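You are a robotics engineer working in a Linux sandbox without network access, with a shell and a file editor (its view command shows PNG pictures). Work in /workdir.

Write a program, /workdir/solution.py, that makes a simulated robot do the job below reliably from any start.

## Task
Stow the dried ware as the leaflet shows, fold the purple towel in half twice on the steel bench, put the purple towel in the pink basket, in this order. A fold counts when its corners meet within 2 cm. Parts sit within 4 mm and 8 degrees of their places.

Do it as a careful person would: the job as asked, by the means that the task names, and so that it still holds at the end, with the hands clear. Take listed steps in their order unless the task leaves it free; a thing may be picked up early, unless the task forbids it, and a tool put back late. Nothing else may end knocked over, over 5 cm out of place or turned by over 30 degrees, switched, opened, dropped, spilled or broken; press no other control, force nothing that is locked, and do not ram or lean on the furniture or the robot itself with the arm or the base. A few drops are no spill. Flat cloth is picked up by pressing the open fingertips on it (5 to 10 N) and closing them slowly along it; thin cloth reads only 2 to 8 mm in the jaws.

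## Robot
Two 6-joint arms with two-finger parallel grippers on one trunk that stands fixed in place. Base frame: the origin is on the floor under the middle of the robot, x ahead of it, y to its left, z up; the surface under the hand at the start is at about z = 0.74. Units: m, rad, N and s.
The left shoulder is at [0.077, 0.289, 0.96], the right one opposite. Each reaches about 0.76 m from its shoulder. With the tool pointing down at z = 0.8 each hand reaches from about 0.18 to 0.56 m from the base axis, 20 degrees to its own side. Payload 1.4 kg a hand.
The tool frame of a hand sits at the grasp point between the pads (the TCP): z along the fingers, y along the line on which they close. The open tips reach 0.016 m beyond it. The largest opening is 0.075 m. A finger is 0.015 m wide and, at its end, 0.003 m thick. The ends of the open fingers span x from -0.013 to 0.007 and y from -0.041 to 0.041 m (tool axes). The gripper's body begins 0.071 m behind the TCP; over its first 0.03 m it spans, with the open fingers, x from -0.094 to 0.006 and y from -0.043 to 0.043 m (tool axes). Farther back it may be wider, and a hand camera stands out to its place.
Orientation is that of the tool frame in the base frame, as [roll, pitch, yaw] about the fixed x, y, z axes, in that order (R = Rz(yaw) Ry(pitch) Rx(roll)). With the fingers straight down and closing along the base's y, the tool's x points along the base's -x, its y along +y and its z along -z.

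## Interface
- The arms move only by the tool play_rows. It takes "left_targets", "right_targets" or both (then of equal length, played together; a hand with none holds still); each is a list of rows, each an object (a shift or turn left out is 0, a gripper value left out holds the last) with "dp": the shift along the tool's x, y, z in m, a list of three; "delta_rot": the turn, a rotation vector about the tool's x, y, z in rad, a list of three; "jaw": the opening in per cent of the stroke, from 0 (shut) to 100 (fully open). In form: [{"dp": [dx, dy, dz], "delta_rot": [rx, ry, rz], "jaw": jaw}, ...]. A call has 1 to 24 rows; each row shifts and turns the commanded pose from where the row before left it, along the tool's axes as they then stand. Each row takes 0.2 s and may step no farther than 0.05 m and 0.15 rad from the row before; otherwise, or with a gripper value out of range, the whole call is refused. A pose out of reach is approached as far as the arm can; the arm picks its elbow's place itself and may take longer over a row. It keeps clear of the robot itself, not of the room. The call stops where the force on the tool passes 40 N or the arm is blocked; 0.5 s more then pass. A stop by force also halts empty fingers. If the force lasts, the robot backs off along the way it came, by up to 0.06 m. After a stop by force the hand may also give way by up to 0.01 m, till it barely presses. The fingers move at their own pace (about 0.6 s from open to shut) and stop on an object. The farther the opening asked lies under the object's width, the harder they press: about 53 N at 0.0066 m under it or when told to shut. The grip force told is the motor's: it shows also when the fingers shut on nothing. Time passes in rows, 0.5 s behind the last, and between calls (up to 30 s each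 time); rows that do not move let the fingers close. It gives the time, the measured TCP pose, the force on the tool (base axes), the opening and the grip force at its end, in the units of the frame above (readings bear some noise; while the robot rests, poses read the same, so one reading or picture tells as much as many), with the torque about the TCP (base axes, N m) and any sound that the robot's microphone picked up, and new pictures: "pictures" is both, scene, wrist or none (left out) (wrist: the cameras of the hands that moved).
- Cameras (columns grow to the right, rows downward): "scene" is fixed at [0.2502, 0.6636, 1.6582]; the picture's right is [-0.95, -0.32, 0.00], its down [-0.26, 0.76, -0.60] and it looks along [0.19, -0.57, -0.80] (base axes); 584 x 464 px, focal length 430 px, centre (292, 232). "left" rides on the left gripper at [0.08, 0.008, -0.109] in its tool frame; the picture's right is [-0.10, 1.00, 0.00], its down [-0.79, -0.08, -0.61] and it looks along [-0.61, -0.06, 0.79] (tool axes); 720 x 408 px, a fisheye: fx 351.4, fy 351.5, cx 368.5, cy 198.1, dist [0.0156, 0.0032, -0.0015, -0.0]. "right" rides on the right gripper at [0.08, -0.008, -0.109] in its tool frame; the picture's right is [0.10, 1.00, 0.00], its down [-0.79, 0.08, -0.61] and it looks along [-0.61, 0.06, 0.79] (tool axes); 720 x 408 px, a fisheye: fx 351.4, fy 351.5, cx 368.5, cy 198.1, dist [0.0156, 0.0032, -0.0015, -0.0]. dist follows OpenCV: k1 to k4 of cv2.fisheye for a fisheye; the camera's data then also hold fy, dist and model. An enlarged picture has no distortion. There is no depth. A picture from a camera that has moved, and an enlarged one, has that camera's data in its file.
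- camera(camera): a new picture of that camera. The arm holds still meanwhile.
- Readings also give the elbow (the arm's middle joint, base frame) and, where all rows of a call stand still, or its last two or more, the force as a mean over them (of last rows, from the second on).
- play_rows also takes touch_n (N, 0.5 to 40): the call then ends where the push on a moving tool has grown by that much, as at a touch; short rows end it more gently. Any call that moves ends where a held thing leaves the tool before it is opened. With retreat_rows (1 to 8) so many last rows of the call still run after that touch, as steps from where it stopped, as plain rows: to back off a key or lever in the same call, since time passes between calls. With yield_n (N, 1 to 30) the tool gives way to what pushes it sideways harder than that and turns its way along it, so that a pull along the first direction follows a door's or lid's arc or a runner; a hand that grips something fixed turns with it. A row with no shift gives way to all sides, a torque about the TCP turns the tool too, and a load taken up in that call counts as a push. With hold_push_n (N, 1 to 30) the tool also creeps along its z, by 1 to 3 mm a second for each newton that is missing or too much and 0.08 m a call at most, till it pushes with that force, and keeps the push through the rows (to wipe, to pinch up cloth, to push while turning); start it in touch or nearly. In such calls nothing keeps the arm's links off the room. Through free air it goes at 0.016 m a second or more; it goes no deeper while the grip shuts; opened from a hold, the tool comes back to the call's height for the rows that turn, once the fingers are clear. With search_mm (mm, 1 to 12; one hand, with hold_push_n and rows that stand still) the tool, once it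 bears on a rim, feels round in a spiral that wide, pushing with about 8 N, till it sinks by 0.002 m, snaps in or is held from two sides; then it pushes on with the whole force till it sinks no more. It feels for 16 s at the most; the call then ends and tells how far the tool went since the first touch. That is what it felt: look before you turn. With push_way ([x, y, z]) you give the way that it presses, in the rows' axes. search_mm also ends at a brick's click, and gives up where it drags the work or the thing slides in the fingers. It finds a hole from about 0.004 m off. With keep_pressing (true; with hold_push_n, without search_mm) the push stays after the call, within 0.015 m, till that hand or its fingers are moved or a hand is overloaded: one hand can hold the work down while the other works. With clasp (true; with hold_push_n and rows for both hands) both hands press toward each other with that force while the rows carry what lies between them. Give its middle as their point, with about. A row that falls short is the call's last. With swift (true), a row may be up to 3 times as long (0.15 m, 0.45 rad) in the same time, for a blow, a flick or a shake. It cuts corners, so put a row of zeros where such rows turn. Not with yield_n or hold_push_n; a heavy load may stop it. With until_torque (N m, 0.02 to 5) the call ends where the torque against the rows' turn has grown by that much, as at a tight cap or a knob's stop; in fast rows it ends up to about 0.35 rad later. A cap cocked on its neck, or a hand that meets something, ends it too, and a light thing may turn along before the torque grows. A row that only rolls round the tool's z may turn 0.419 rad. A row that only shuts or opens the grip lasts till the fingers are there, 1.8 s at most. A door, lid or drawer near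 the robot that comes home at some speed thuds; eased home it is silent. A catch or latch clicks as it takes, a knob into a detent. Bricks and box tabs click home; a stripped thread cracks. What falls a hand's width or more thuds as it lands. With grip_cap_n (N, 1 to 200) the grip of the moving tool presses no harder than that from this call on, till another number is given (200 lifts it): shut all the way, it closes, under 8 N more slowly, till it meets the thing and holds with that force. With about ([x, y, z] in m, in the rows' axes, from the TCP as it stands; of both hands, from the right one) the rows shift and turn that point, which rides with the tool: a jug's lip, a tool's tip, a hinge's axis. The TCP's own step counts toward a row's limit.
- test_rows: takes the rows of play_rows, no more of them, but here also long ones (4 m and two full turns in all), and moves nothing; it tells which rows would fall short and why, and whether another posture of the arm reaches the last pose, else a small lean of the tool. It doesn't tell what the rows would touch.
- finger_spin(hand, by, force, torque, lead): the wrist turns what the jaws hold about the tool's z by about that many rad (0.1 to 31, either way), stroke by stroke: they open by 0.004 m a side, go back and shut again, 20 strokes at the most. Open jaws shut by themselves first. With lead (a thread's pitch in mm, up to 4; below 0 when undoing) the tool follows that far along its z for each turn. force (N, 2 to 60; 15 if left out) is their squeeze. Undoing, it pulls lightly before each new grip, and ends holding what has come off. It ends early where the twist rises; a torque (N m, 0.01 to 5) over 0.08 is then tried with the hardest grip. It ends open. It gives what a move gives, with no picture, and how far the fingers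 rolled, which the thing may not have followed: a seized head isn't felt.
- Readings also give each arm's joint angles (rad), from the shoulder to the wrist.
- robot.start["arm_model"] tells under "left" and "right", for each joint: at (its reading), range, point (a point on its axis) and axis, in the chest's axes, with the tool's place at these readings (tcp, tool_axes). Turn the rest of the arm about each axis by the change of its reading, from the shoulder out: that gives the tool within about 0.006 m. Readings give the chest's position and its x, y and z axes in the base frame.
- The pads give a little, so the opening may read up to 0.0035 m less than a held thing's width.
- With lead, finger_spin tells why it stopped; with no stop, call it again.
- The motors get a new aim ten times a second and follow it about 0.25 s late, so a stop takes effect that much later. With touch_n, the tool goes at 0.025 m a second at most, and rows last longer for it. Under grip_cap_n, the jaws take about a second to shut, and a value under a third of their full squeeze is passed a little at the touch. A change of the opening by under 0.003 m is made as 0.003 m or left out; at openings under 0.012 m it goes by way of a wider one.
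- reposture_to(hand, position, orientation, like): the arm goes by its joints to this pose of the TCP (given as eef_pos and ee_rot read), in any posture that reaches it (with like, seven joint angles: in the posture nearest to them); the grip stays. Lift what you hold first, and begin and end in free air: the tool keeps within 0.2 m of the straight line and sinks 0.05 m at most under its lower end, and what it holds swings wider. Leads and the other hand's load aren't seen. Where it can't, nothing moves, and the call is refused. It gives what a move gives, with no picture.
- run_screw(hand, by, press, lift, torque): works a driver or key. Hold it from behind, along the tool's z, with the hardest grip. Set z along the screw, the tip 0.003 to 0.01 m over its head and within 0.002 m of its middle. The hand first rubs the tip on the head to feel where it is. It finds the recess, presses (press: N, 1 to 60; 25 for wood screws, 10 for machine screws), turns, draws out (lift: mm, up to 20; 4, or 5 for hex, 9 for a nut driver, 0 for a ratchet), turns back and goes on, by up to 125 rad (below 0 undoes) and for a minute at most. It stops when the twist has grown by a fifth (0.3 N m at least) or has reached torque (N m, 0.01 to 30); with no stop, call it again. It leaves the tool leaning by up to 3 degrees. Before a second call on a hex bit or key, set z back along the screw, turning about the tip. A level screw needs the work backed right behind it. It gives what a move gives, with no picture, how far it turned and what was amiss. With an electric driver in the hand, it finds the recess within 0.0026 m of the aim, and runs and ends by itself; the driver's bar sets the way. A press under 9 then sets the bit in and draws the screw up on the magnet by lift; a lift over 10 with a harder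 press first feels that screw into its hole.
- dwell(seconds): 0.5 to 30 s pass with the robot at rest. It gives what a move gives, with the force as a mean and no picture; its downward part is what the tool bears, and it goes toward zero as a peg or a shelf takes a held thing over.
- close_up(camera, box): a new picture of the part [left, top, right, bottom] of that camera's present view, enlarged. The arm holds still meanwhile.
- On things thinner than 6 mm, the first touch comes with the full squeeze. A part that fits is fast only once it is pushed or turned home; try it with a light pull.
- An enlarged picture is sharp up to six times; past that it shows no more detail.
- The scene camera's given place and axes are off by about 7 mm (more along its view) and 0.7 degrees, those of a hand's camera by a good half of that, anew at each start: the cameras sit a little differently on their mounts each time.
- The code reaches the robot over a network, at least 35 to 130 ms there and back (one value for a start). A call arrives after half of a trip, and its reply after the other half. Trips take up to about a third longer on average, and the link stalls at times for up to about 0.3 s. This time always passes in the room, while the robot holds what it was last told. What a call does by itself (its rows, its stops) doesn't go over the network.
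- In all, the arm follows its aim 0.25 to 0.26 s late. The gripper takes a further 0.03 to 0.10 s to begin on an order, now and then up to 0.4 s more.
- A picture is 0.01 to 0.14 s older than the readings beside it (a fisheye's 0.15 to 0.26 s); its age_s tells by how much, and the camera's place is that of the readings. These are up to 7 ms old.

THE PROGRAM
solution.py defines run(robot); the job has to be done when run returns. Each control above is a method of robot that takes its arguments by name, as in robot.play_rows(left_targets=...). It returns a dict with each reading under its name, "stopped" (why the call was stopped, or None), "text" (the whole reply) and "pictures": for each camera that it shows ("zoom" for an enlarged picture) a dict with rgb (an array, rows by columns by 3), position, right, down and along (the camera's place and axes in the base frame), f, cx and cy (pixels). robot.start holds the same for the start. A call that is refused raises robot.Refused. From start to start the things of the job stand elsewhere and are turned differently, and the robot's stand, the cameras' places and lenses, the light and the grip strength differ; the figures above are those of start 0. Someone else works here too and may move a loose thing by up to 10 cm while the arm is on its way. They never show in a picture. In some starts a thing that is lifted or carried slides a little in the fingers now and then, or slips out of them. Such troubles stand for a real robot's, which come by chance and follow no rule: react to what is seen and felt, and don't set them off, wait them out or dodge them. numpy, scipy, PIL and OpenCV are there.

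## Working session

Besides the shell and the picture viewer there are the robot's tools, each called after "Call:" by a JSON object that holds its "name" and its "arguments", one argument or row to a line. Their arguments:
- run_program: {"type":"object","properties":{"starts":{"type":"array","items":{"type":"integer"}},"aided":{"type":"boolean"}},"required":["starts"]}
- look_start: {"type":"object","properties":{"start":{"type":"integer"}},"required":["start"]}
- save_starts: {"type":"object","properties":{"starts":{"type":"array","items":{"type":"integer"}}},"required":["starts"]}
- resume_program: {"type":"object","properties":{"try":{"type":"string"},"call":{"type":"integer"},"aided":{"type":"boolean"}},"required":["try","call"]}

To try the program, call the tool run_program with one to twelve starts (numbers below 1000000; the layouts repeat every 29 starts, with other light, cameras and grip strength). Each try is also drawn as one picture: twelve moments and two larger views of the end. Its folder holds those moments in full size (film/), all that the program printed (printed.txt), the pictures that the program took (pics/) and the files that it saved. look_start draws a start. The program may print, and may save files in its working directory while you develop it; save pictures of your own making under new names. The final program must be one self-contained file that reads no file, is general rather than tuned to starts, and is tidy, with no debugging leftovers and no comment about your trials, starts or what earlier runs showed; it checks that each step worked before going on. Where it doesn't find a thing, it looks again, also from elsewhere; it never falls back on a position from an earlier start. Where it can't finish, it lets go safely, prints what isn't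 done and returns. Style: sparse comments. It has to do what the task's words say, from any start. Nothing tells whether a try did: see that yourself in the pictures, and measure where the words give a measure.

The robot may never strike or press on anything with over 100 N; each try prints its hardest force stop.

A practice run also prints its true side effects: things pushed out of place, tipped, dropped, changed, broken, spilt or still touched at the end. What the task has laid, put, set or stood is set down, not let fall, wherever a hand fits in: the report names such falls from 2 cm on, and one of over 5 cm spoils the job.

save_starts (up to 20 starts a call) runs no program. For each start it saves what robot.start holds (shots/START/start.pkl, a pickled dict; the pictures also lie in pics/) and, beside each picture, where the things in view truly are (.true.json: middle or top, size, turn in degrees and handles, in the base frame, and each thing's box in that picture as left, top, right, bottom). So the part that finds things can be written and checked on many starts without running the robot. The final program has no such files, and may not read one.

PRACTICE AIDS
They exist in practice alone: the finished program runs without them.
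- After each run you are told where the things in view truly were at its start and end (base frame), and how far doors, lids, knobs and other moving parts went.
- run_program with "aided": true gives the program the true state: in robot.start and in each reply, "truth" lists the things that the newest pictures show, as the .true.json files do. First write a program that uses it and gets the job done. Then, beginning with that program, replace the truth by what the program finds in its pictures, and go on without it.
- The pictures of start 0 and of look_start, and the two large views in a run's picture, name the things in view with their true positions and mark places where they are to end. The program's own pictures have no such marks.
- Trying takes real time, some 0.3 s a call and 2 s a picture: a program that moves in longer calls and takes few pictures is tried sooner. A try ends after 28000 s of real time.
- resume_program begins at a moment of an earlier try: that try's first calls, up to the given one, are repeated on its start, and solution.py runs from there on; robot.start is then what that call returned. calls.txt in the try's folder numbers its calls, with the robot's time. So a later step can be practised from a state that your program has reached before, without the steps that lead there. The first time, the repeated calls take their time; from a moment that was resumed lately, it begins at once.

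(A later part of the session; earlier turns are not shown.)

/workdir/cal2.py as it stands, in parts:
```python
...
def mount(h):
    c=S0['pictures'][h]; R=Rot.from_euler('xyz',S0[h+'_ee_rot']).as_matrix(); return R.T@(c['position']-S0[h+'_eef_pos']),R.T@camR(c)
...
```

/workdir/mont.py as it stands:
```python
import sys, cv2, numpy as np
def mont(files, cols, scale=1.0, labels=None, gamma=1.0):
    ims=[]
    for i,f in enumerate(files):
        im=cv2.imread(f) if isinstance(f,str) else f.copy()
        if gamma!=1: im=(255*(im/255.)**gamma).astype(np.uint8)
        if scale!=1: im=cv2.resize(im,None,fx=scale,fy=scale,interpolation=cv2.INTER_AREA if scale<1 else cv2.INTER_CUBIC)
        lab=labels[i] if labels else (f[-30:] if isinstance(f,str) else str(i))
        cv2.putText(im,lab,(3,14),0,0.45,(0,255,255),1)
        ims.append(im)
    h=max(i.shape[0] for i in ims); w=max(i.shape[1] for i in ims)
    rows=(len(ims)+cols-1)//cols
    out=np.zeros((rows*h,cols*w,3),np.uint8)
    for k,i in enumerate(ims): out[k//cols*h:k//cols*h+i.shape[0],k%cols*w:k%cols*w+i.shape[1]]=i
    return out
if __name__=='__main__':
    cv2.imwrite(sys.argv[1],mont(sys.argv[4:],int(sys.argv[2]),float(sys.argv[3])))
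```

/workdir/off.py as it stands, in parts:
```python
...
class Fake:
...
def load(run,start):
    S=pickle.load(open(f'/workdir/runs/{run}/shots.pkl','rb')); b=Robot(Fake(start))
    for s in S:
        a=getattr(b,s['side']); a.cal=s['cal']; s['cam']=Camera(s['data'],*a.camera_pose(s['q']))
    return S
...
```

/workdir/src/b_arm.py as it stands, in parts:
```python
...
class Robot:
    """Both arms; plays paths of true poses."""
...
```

View /workdir/v/a.png

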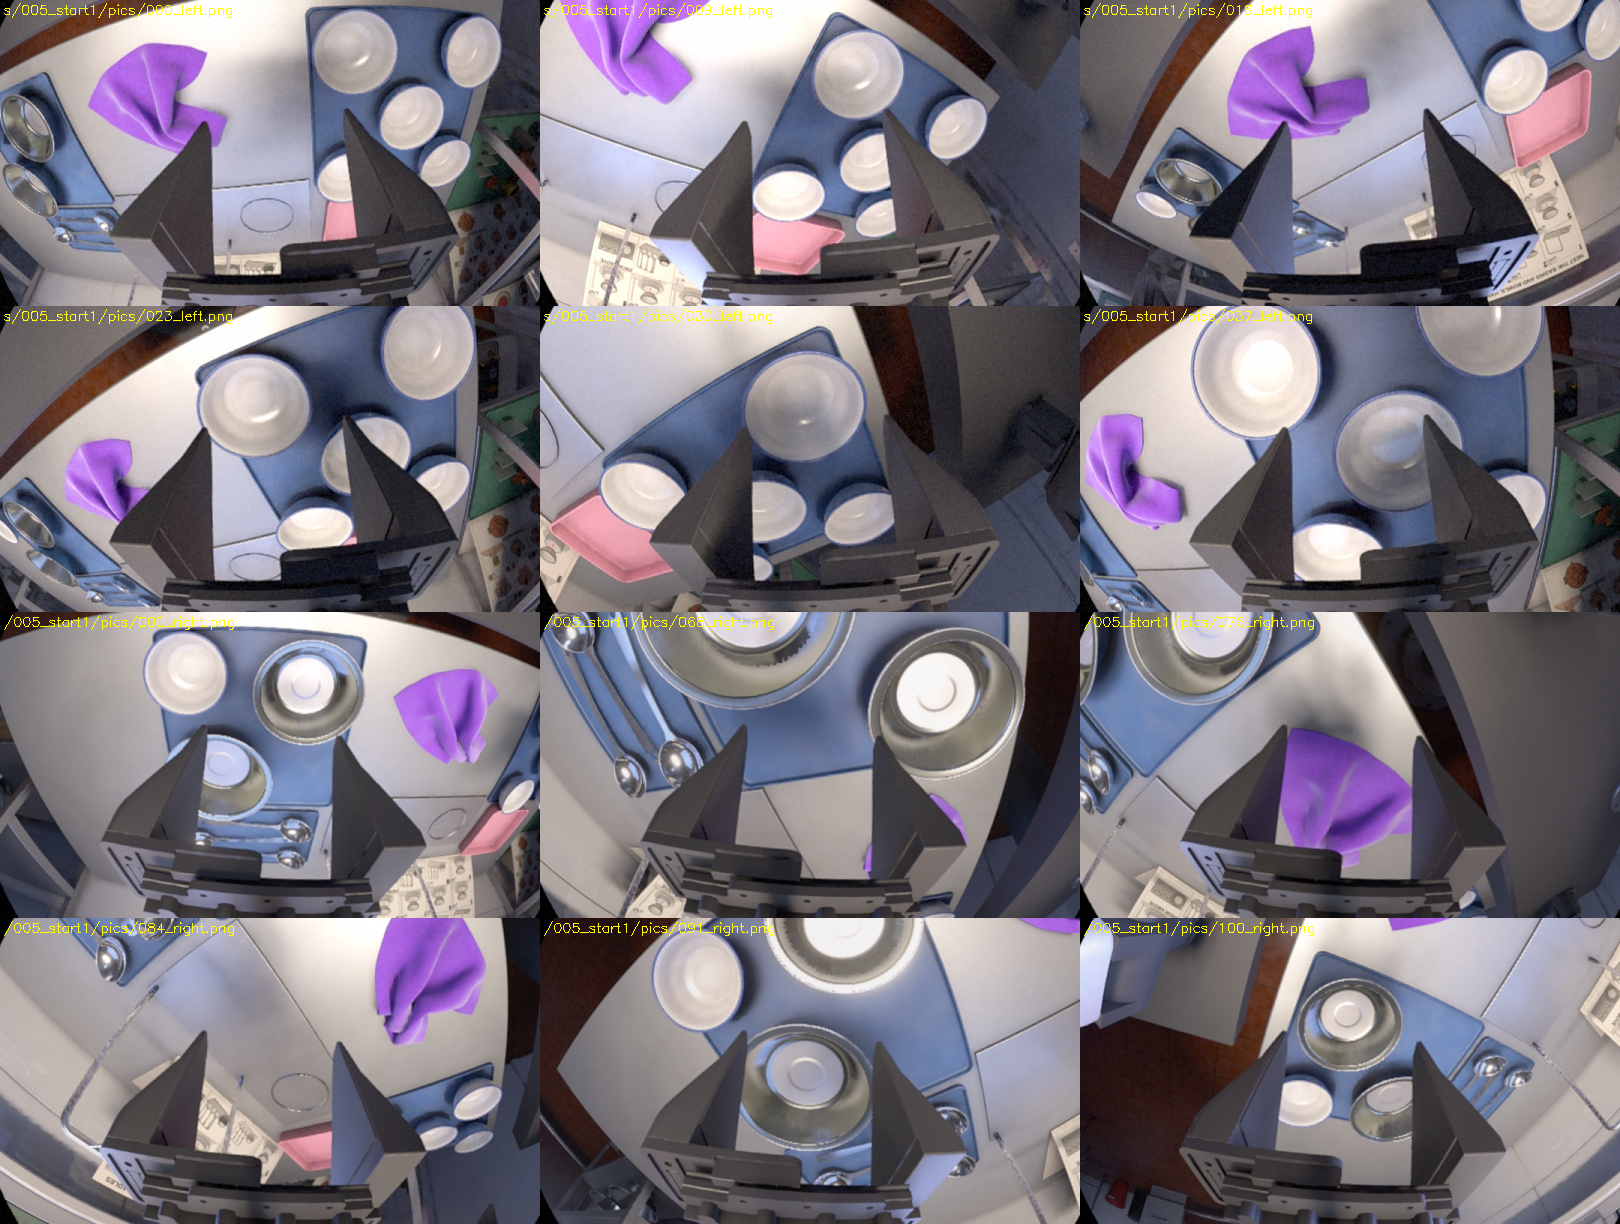

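View /workdir/v/b.png

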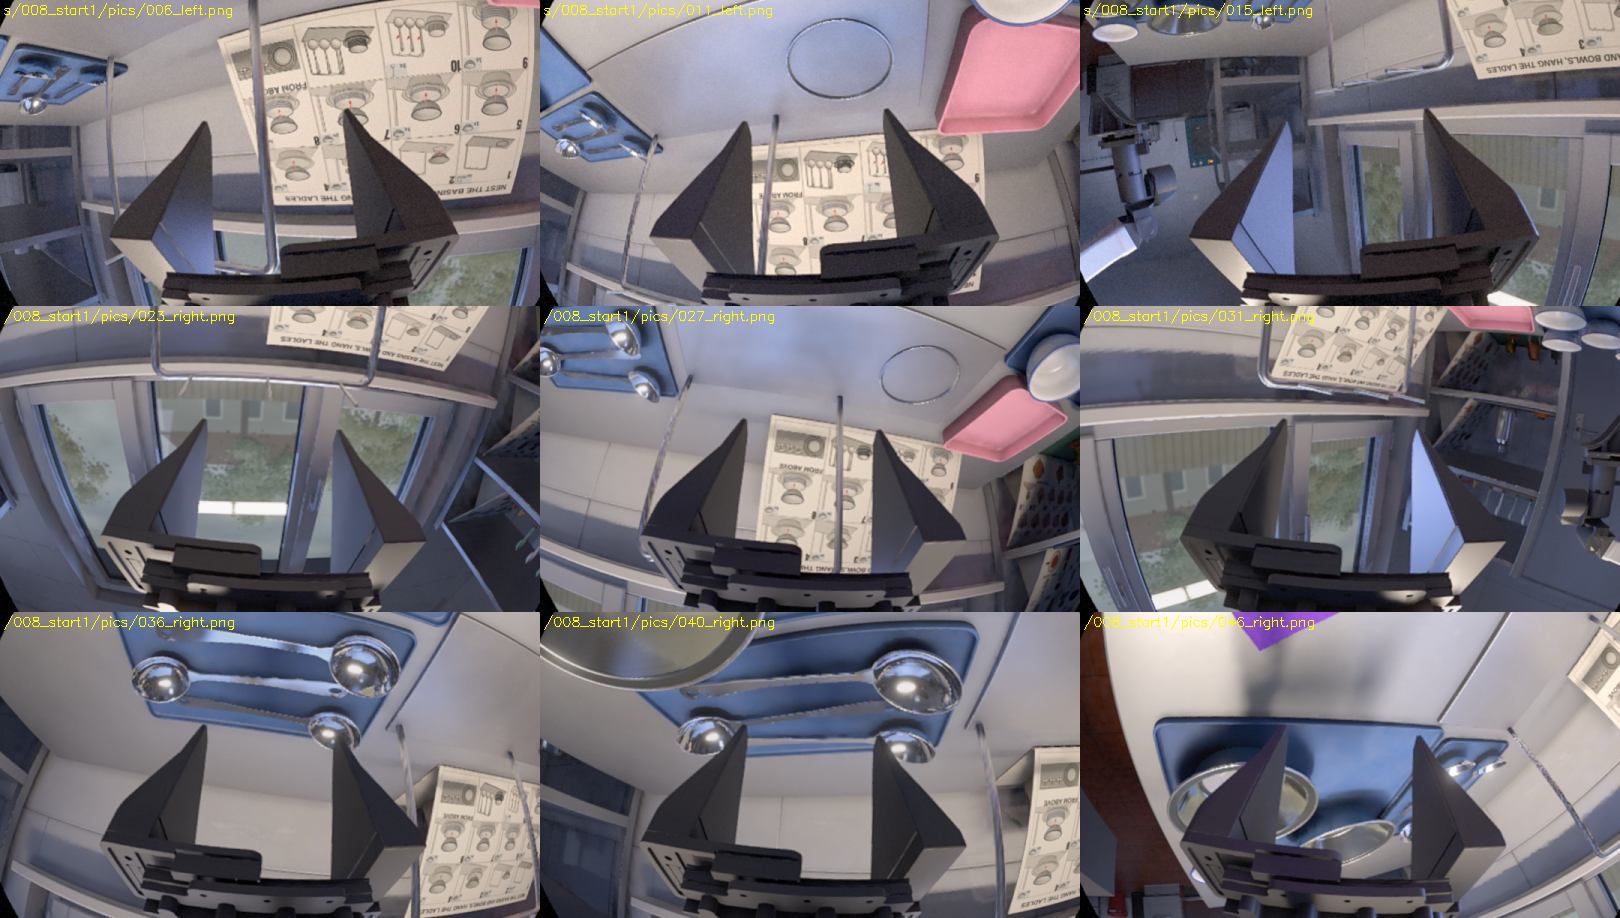

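```bash
cd /workdir; python3 - <<'E'
from off import *
for n in range(0,29,4):
    s=Fake(n).start; b=Robot(Fake(n))
    print(n,s['left_eef_pos'],s['right_eef_pos'],s['chest position'],b.left.mount[0],b.right.mount[0],s['pictures']['left']['f'],s['pictures']['left']['cx'],s['pictures']['left']['cy'],s['pictures']['left']['rgb'].shape)
print(b.left.mount[1],b.right.mount[1])
T=json.load(open(glob.glob('shots/1/pics/*scene.true.json')[0] if glob.glob('shots/1/pics/*scene.true.json') else glob.glob('shots/1/*scene*.json')[0]))
for t in (T if isinstance(T,list) else T.get('things',T)): print(t)
ims=[]
for n in range(0,8):
    s=Fake(n).start
    for h in('left','right'): ims.append(s['pictures'][h]['rgb'][110:400,110:660,::-1].copy())
cv2.imwrite('v/a.png',mont(ims,4,0.75,gamma=0.6))
E
```

```text
0 [0.3219, 0.0923, 0.971] [0.246, -0.4787, 0.9698] [0.0002, -0.0, 0.96] [ 0.0806  0.0077 -0.1098] [ 0.0801 -0.0082 -0.1098] 351.4 368.5 198.1 (408, 720, 3)
4 [0.2697, 0.0499, 1.0086] [0.2261, -0.5005, 0.9707] [0.0001, -0.0001, 0.96] [ 0.0797  0.0081 -0.1093] [ 0.0801 -0.008  -0.11  ] 351.4 368.5 198.1 (408, 720, 3)
8 [0.3058, 0.1328, 0.971] [0.2645, -0.4585, 0.9698] [-0.0002, 0.0001, 0.96] [ 0.0801  0.0084 -0.1097] [ 0.0803 -0.0079 -0.1098] 351.4 368.5 198.1 (408, 720, 3)
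12 [0.3094, 0.1261, 1.0077] [0.2477, -0.478, 1.0084] [-0.0, -0.0001, 0.9598] [ 0.0805  0.0069 -0.1096] [ 0.0797 -0.0079 -0.1098] 351.4 368.5 198.1 (408, 720, 3)
16 [0.268, 0.0517, 0.9708] [0.2258, -0.5018, 0.9711] [-0.0, 0.0001, 0.9602] [ 0.0805  0.0079 -0.1101] [ 0.0802 -0.0081 -0.1098] 351.4 368.5 198.1 (408, 720, 3)
20 [0.32, 0.0943, 0.9708] [0.2271, -0.5015, 0.9703] [-0.0001, -0.0001, 0.96] [ 0.0806  0.0078 -0.1101] [ 0.0799 -0.0081 -0.11  ] 351.4 368.5 198.1 (408, 720, 3)
24 [0.2573, 0.0924, 1.0042] [0.2627, -0.4568, 0.9711] [0.0001, -0.0001, 0.96] [ 0.0804  0.0081 -0.1099] [ 0.08   -0.0081 -0.1098] 351.4 368.5 198.1 (408, 720, 3)
28 [0.3066, 0.1313, 0.971] [0.2634, -0.4573, 0.9701] [-0.0002, 0.0001, 0.9602] [ 0.0804  0.0077 -0.1094] [ 0.0799 -0.0079 -0.1099] 351.4 368.5 198.1 (408, 720, 3)
[[-0.0976 -0.7859 -0.6106]
 [ 0.9952 -0.0782 -0.0585]
 [-0.0018 -0.6134  0.7898]] [[ 0.0979 -0.7872 -0.6089]
 [ 0.9952  0.0764  0.0612]
 [-0.0017 -0.6119  0.7909]]
{'name': 'ware stand', 'centre': [0.645, -0.081, 0.881], 'size': [0.445, 0.196, 0.283], 'yaw': -90.0, 'tilt': 0, 'foot_top_z': [0.74, 1.023], 'box': [292, 114, 426, 277]}
{'name': 'large nesting basin', 'centre': [0.472, -0.532, 0.773], 'size': [0.184, 0.184, 0.058], 'yaw': -90.0, 'tilt': 0, 'foot_top_z': [0.744, 0.802], 'box': [331, 299, 429, 372]}
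{'name': 'small nesting basin', 'centre': [0.315, -0.395, 0.77], 'size': [0.156, 0.156, 0.052], 'yaw': -90.0, 'tilt': 0, 'foot_top_z': [0.744, 0.796], 'box': [235, 289, 315, 349]}
{'name': 'blue-rimmed rice bowl', 'centre': [0.4, 0.31, 0.771], 'size': [0.122, 0.122, 0.053], 'yaw': -90.0, 'tilt': 0, 'foot_top_z': [0.744, 0.797], 'box': [178, 150, 221, 180]}
{'name': 'blue-rimmed rice bowl', 'centre': [0.289, 0.411, 0.771], 'size': [0.122, 0.122, 0.053], 'yaw': -90.0, 'tilt': 0, 'foot_top_z': [0.744, 0.797], 'box': [150, 144, 173, 173]}
{'name': 'blue-rimmed rice bowl', 'centre': [0.289, 0.209, 0.771], 'size': [0.122, 0.122, 0.053], 'yaw': -90.0, 'tilt': 0, 'foot_top_z': [0.744, 0.797], 'box': [150, 172, 195, 204]}
{'name': 'blue-rimmed rice bowl', 'centre': [0.511, 0.411, 0.771], 'size': [0.122, 0.122, 0.053], 'yaw': -90.0, 'tilt': 0, 'foot_top_z': [0.744, 0.797], 'box': [203, 131, 243, 158]}
{'name': 'blue-rimmed rice bowl', 'centre': [0.511, 0.209, 0.771], 'size': [0.122, 0.122, 0.053], 'yaw': -90.0, 'tilt': 0, 'foot_top_z': [0.744, 0.797], 'box': [227, 157, 269, 187]}
{'name': 'blue-rimmed rice bowl', 'centre': [0.29, -0.568, 0.771], 'size': [0.122, 0.122, 0.053], 'yaw': -90.0, 'tilt': 0, 'foot_top_z': [0.744, 0.797], 'box': [268, 350, 338, 409]}
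{'name': 'short ladle', 'centre': [0.629, -0.47, 0.753], 'size': [0.252, 0.073, 0.079], 'yaw': -90.0, 'tilt': 20, 'foot_top_z': [0.672, 0.833], 'box': [385, 263, 467, 349]}
{'name': 'short ladle', 'centre': [0.685, -0.51, 0.753], 'size': [0.252, 0.073, 0.079], 'yaw': 90.0, 'tilt': 20, 'foot_top_z': [0.672, 0.833], 'box': [417, 277, 508, 344]}
{'name': 'short ladle', 'centre': [0.741, -0.47, 0.753], 'size': [0.252, 0.073, 0.079], 'yaw': -90.0, 'tilt': 20, 'foot_top_z': [0.672, 0.833], 'box': [426, 251, 510, 332]}
{'name': 'purple towel', 'centre': [0.362, -0.088, 0.755], 'corners': [[0.278, 0.004, 0.742], [0.32, -0.244, 0.745], [0.384, -0.192, 0.743], [0.427, -0.007, 0.755]], 'top_z': 0.794, 'own_corners': [[0.415, -0.128, 0.741], [0.387, -0.032, 0.741], [0.278, 0.004, 0.742], [0.32, -0.244, 0.745]], 'lies_open': 0.45, 'box': [191, 219, 268, 290]}
{'name': 'steel bench', 'top': [0.62, -0.28, 0.74], 'size': [1.58, 0.83], 'yaw': -90.0}
{'name': 'ware basket', 'top': [0.685, 0.272, 0.744], 'size': [0.194, 0.194], 'yaw': -93.0}
{'name': 'blue draining tray', 'centre': [0.4, -0.47, 0.745], 'size': [0.32, 0.34, 0.011], 'yaw': -90.0, 'tilt': 0, 'foot_top_z': [0.74, 0.751], 'box': [223, 275, 446, 431]}
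```

View /workdir/v/a.png

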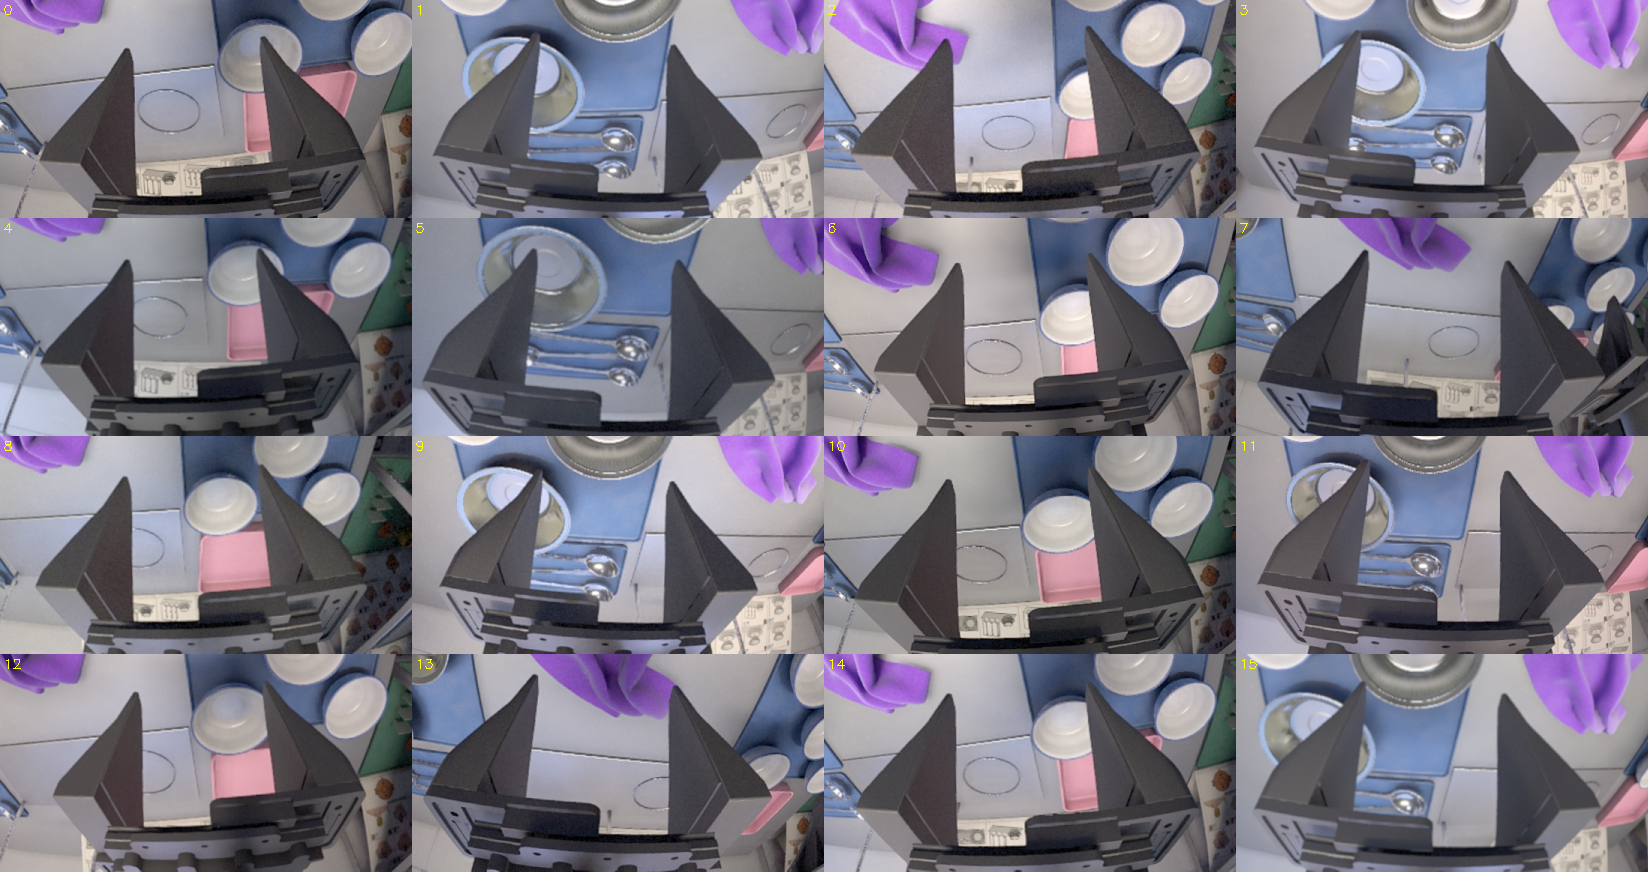

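```bash
cd /workdir; python3 - <<'E'
from off import *
for n in range(29):
    s=Fake(n).start; print(n,s['left_eef_pos'],s['right_eef_pos'],end=' | ' if n%2==0 else '\n')
ims=[]
for r,ks in (('005_start1',[68,91,71]),('005_start2',[68,91,71]),('005_start4',[68,91,71])):
    for k in ks: ims.append(cv2.imread(f'runs/{r}/pics/{k:03d}_right.png'))
cv2.imwrite('v/a.png',mont(ims,3,0.8,gamma=0.8))
cv2.imwrite('v/b.png',mont(['runs/008_start1/pics/047_zoom.png','runs/008_start1/pics/012_zoom.png','runs/008_start1/pics/024_zoom.png','runs/008_start1/pics/041_zoom.png'],2,1,gamma=0.8))
E
```

```text
0 [0.3219, 0.0923, 0.971] [0.246, -0.4787, 0.9698] | 1 [0.2575, 0.0893, 1.014] [0.2635, -0.4593, 1.0154]
2 [0.2961, 0.1549, 0.9939] [0.265, -0.4576, 0.97] | 3 [0.2999, 0.1467, 0.9712] [0.2562, -0.0902, 1.0147]
4 [0.2697, 0.0499, 1.0086] [0.2261, -0.5005, 0.9707] | 5 [0.2659, 0.067, 0.9706] [0.225, -0.4975, 1.0032]
6 [0.3635, 0.2143, 0.9707] [0.2682, -0.0585, 0.9708] | 7 [0.2667, 0.0642, 0.994] [0.2268, -0.5021, 0.9706]
8 [0.3058, 0.1328, 0.971] [0.2645, -0.4585, 0.9698] | 9 [0.3063, 0.1328, 1.0036] [0.2476, -0.4772, 1.0062]
10 [0.2711, 0.0415, 0.9708] [0.3093, -0.2456, 1.0231] | 11 [0.3216, 0.09, 0.9713] [0.2482, -0.4806, 0.9706]
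12 [0.3094, 0.1261, 1.0077] [0.2477, -0.478, 1.0084] | 13 [0.3166, 0.1092, 0.9707] [0.2477, -0.4806, 0.9704]
14 [0.3213, 0.0883, 0.9709] [0.2245, -0.4971, 1.0002] | 15 [0.3066, 0.1303, 0.9977] [0.2657, -0.4577, 0.9727]
16 [0.268, 0.0517, 0.9708] [0.2258, -0.5018, 0.9711] | 17 [0.3123, 0.1172, 0.9711] [0.2646, -0.4584, 1.0009]
18 [0.2672, 0.0559, 0.9711] [0.2263, -0.5013, 0.9911] | 19 [0.3039, 0.1392, 0.9709] [0.2646, -0.4591, 0.97]
20 [0.32, 0.0943, 0.9708] [0.2271, -0.5015, 0.9703] | 21 [0.2709, 0.4443, 0.9965] [0.2992, -0.147, 0.9711]
22 [0.271, 0.041, 0.9709] [0.2266, -0.5009, 0.9705] | 23 [0.2658, 0.0611, 1.0042] [0.247, -0.4784, 0.9703]
24 [0.2573, 0.0924, 1.0042] [0.2627, -0.4568, 0.9711] | 25 [0.3171, 0.1049, 0.9713] [0.2488, -0.4811, 0.9701]
26 [0.3187, 0.099, 0.9709] [0.2473, -0.4769, 0.9699] | 27 [0.3078, 0.1287, 0.9711] [0.246, -0.4779, 0.9704]
28 [0.3066, 0.1313, 0.971] [0.2634, -0.4573, 0.9701] | [ WARN:0@0.421] global loadsave.cpp:275 findDecoder imread_('runs/005_start2/pics/068_right.png'): can't open/read file: check file path/integrity
[ WARN:0@0.433] global loadsave.cpp:275 findDecoder imread_('runs/005_start2/pics/071_right.png'): can't open/read file: check file path/integrity
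[ WARN:0@0.434] global loadsave.cpp:275 findDecoder imread_('runs/005_start4/pics/068_right.png'): can't open/read file: check file path/integrity
[ WARN:0@0.448] global loadsave.cpp:275 findDecoder imread_('runs/005_start4/pics/071_right.png'): can't open/read file: check file path/integrity
Traceback (most recent call last):
  File "<stdin>", line 7, in <module>
  File "/workdir/mont.py", line 5, in mont
    im=cv2.imread(f) if isinstance(f,str) else f.copy()
                                               ^^^^^^
AttributeError: 'NoneType' object has no attribute 'copy'
```

View /workdir/v/a.png

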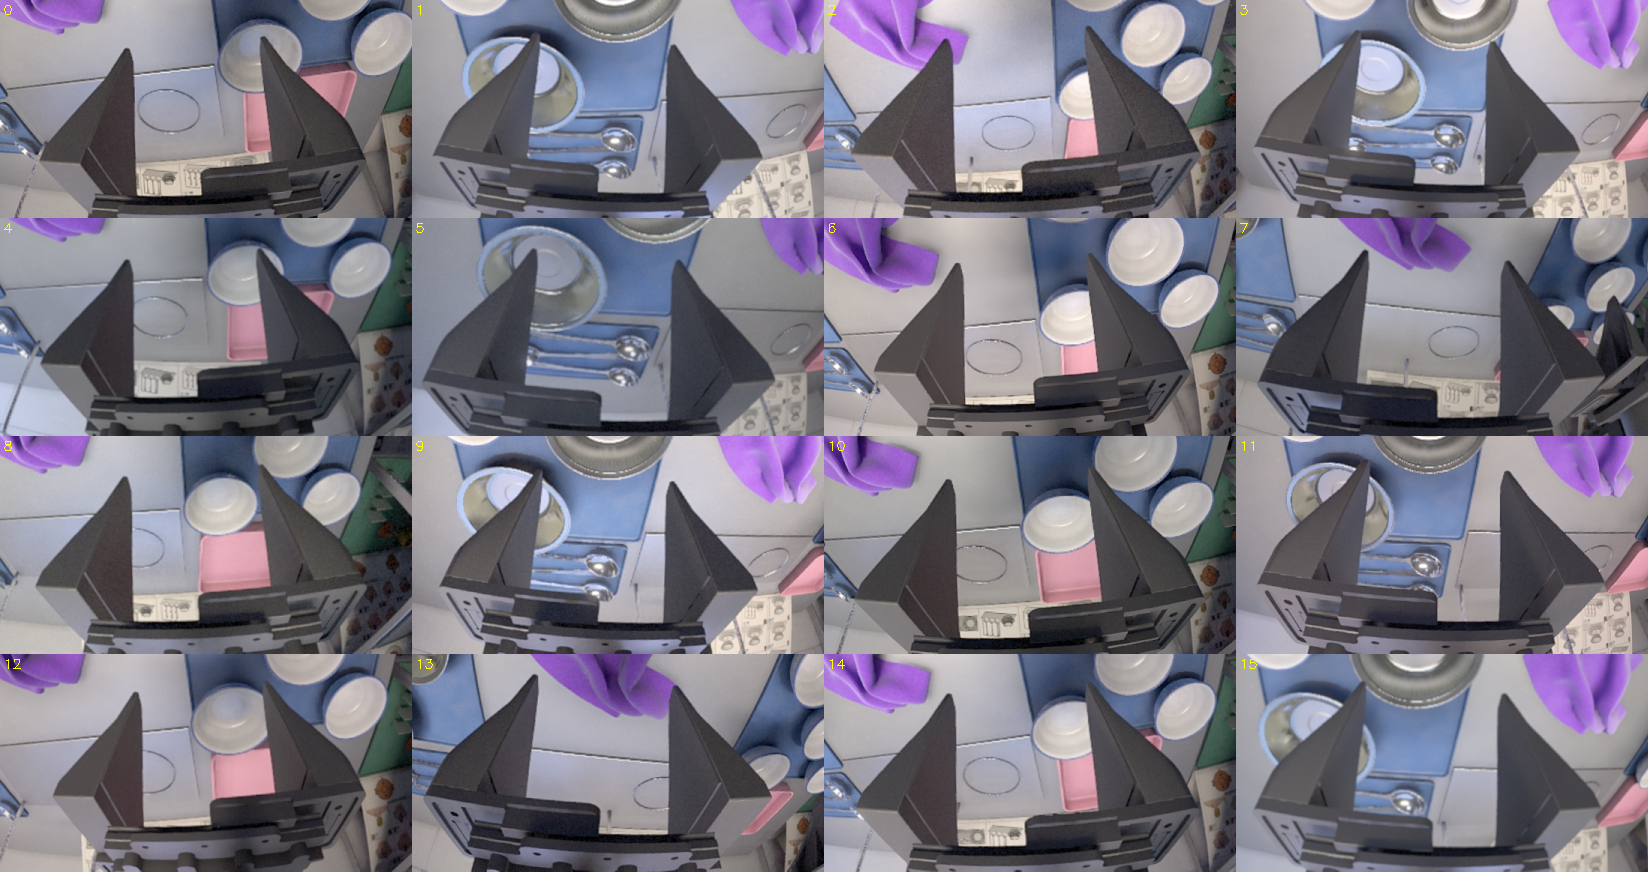

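View /workdir/v/b.png

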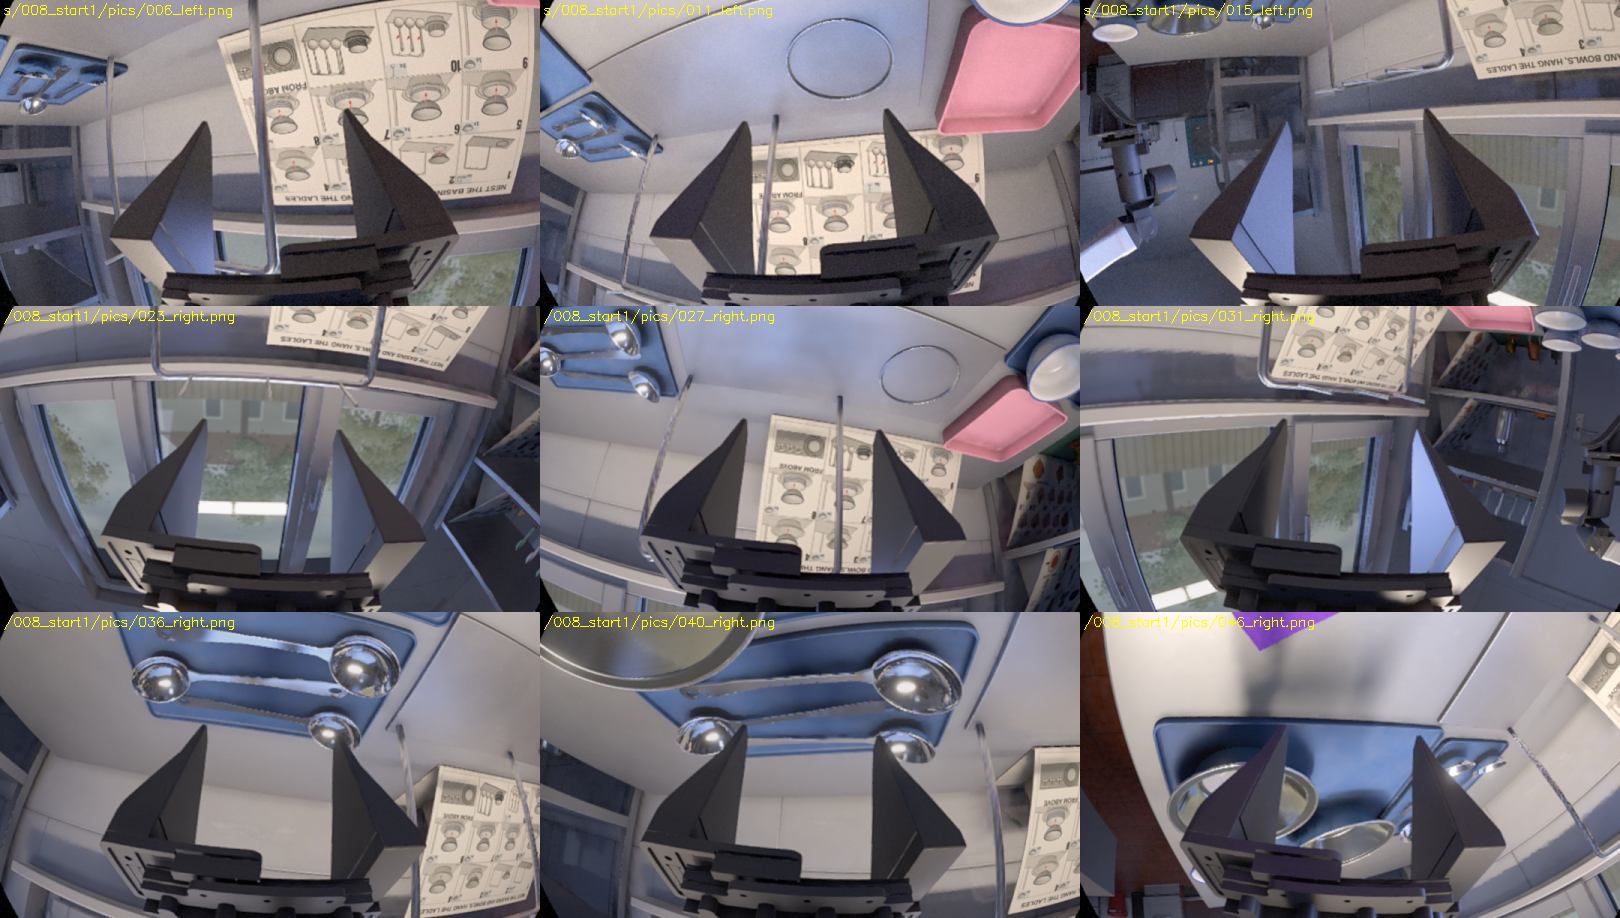

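```bash
cd /workdir; rm v/a.png v/b.png; python3 - <<'E'
from off import *
ims=[]
for r,ks in (('005_start1',[2,12]),('005_start2',[2,12,4]),('005_start4',[2])):
    f=sorted(glob.glob(f'runs/{r}/pics/*_right.png'))
    for k in ks: ims.append(cv2.imread(f[k]))
cv2.imwrite('v/a.png',mont(ims,2,1,gamma=0.8))
cv2.imwrite('v/b.png',mont(['runs/008_start1/pics/047_zoom.png','runs/008_start1/pics/012_zoom.png','runs/008_start1/pics/024_zoom.png','runs/008_start1/pics/041_zoom.png'],2,0.85,gamma=0.8))
E
```

```text
(no output)
```

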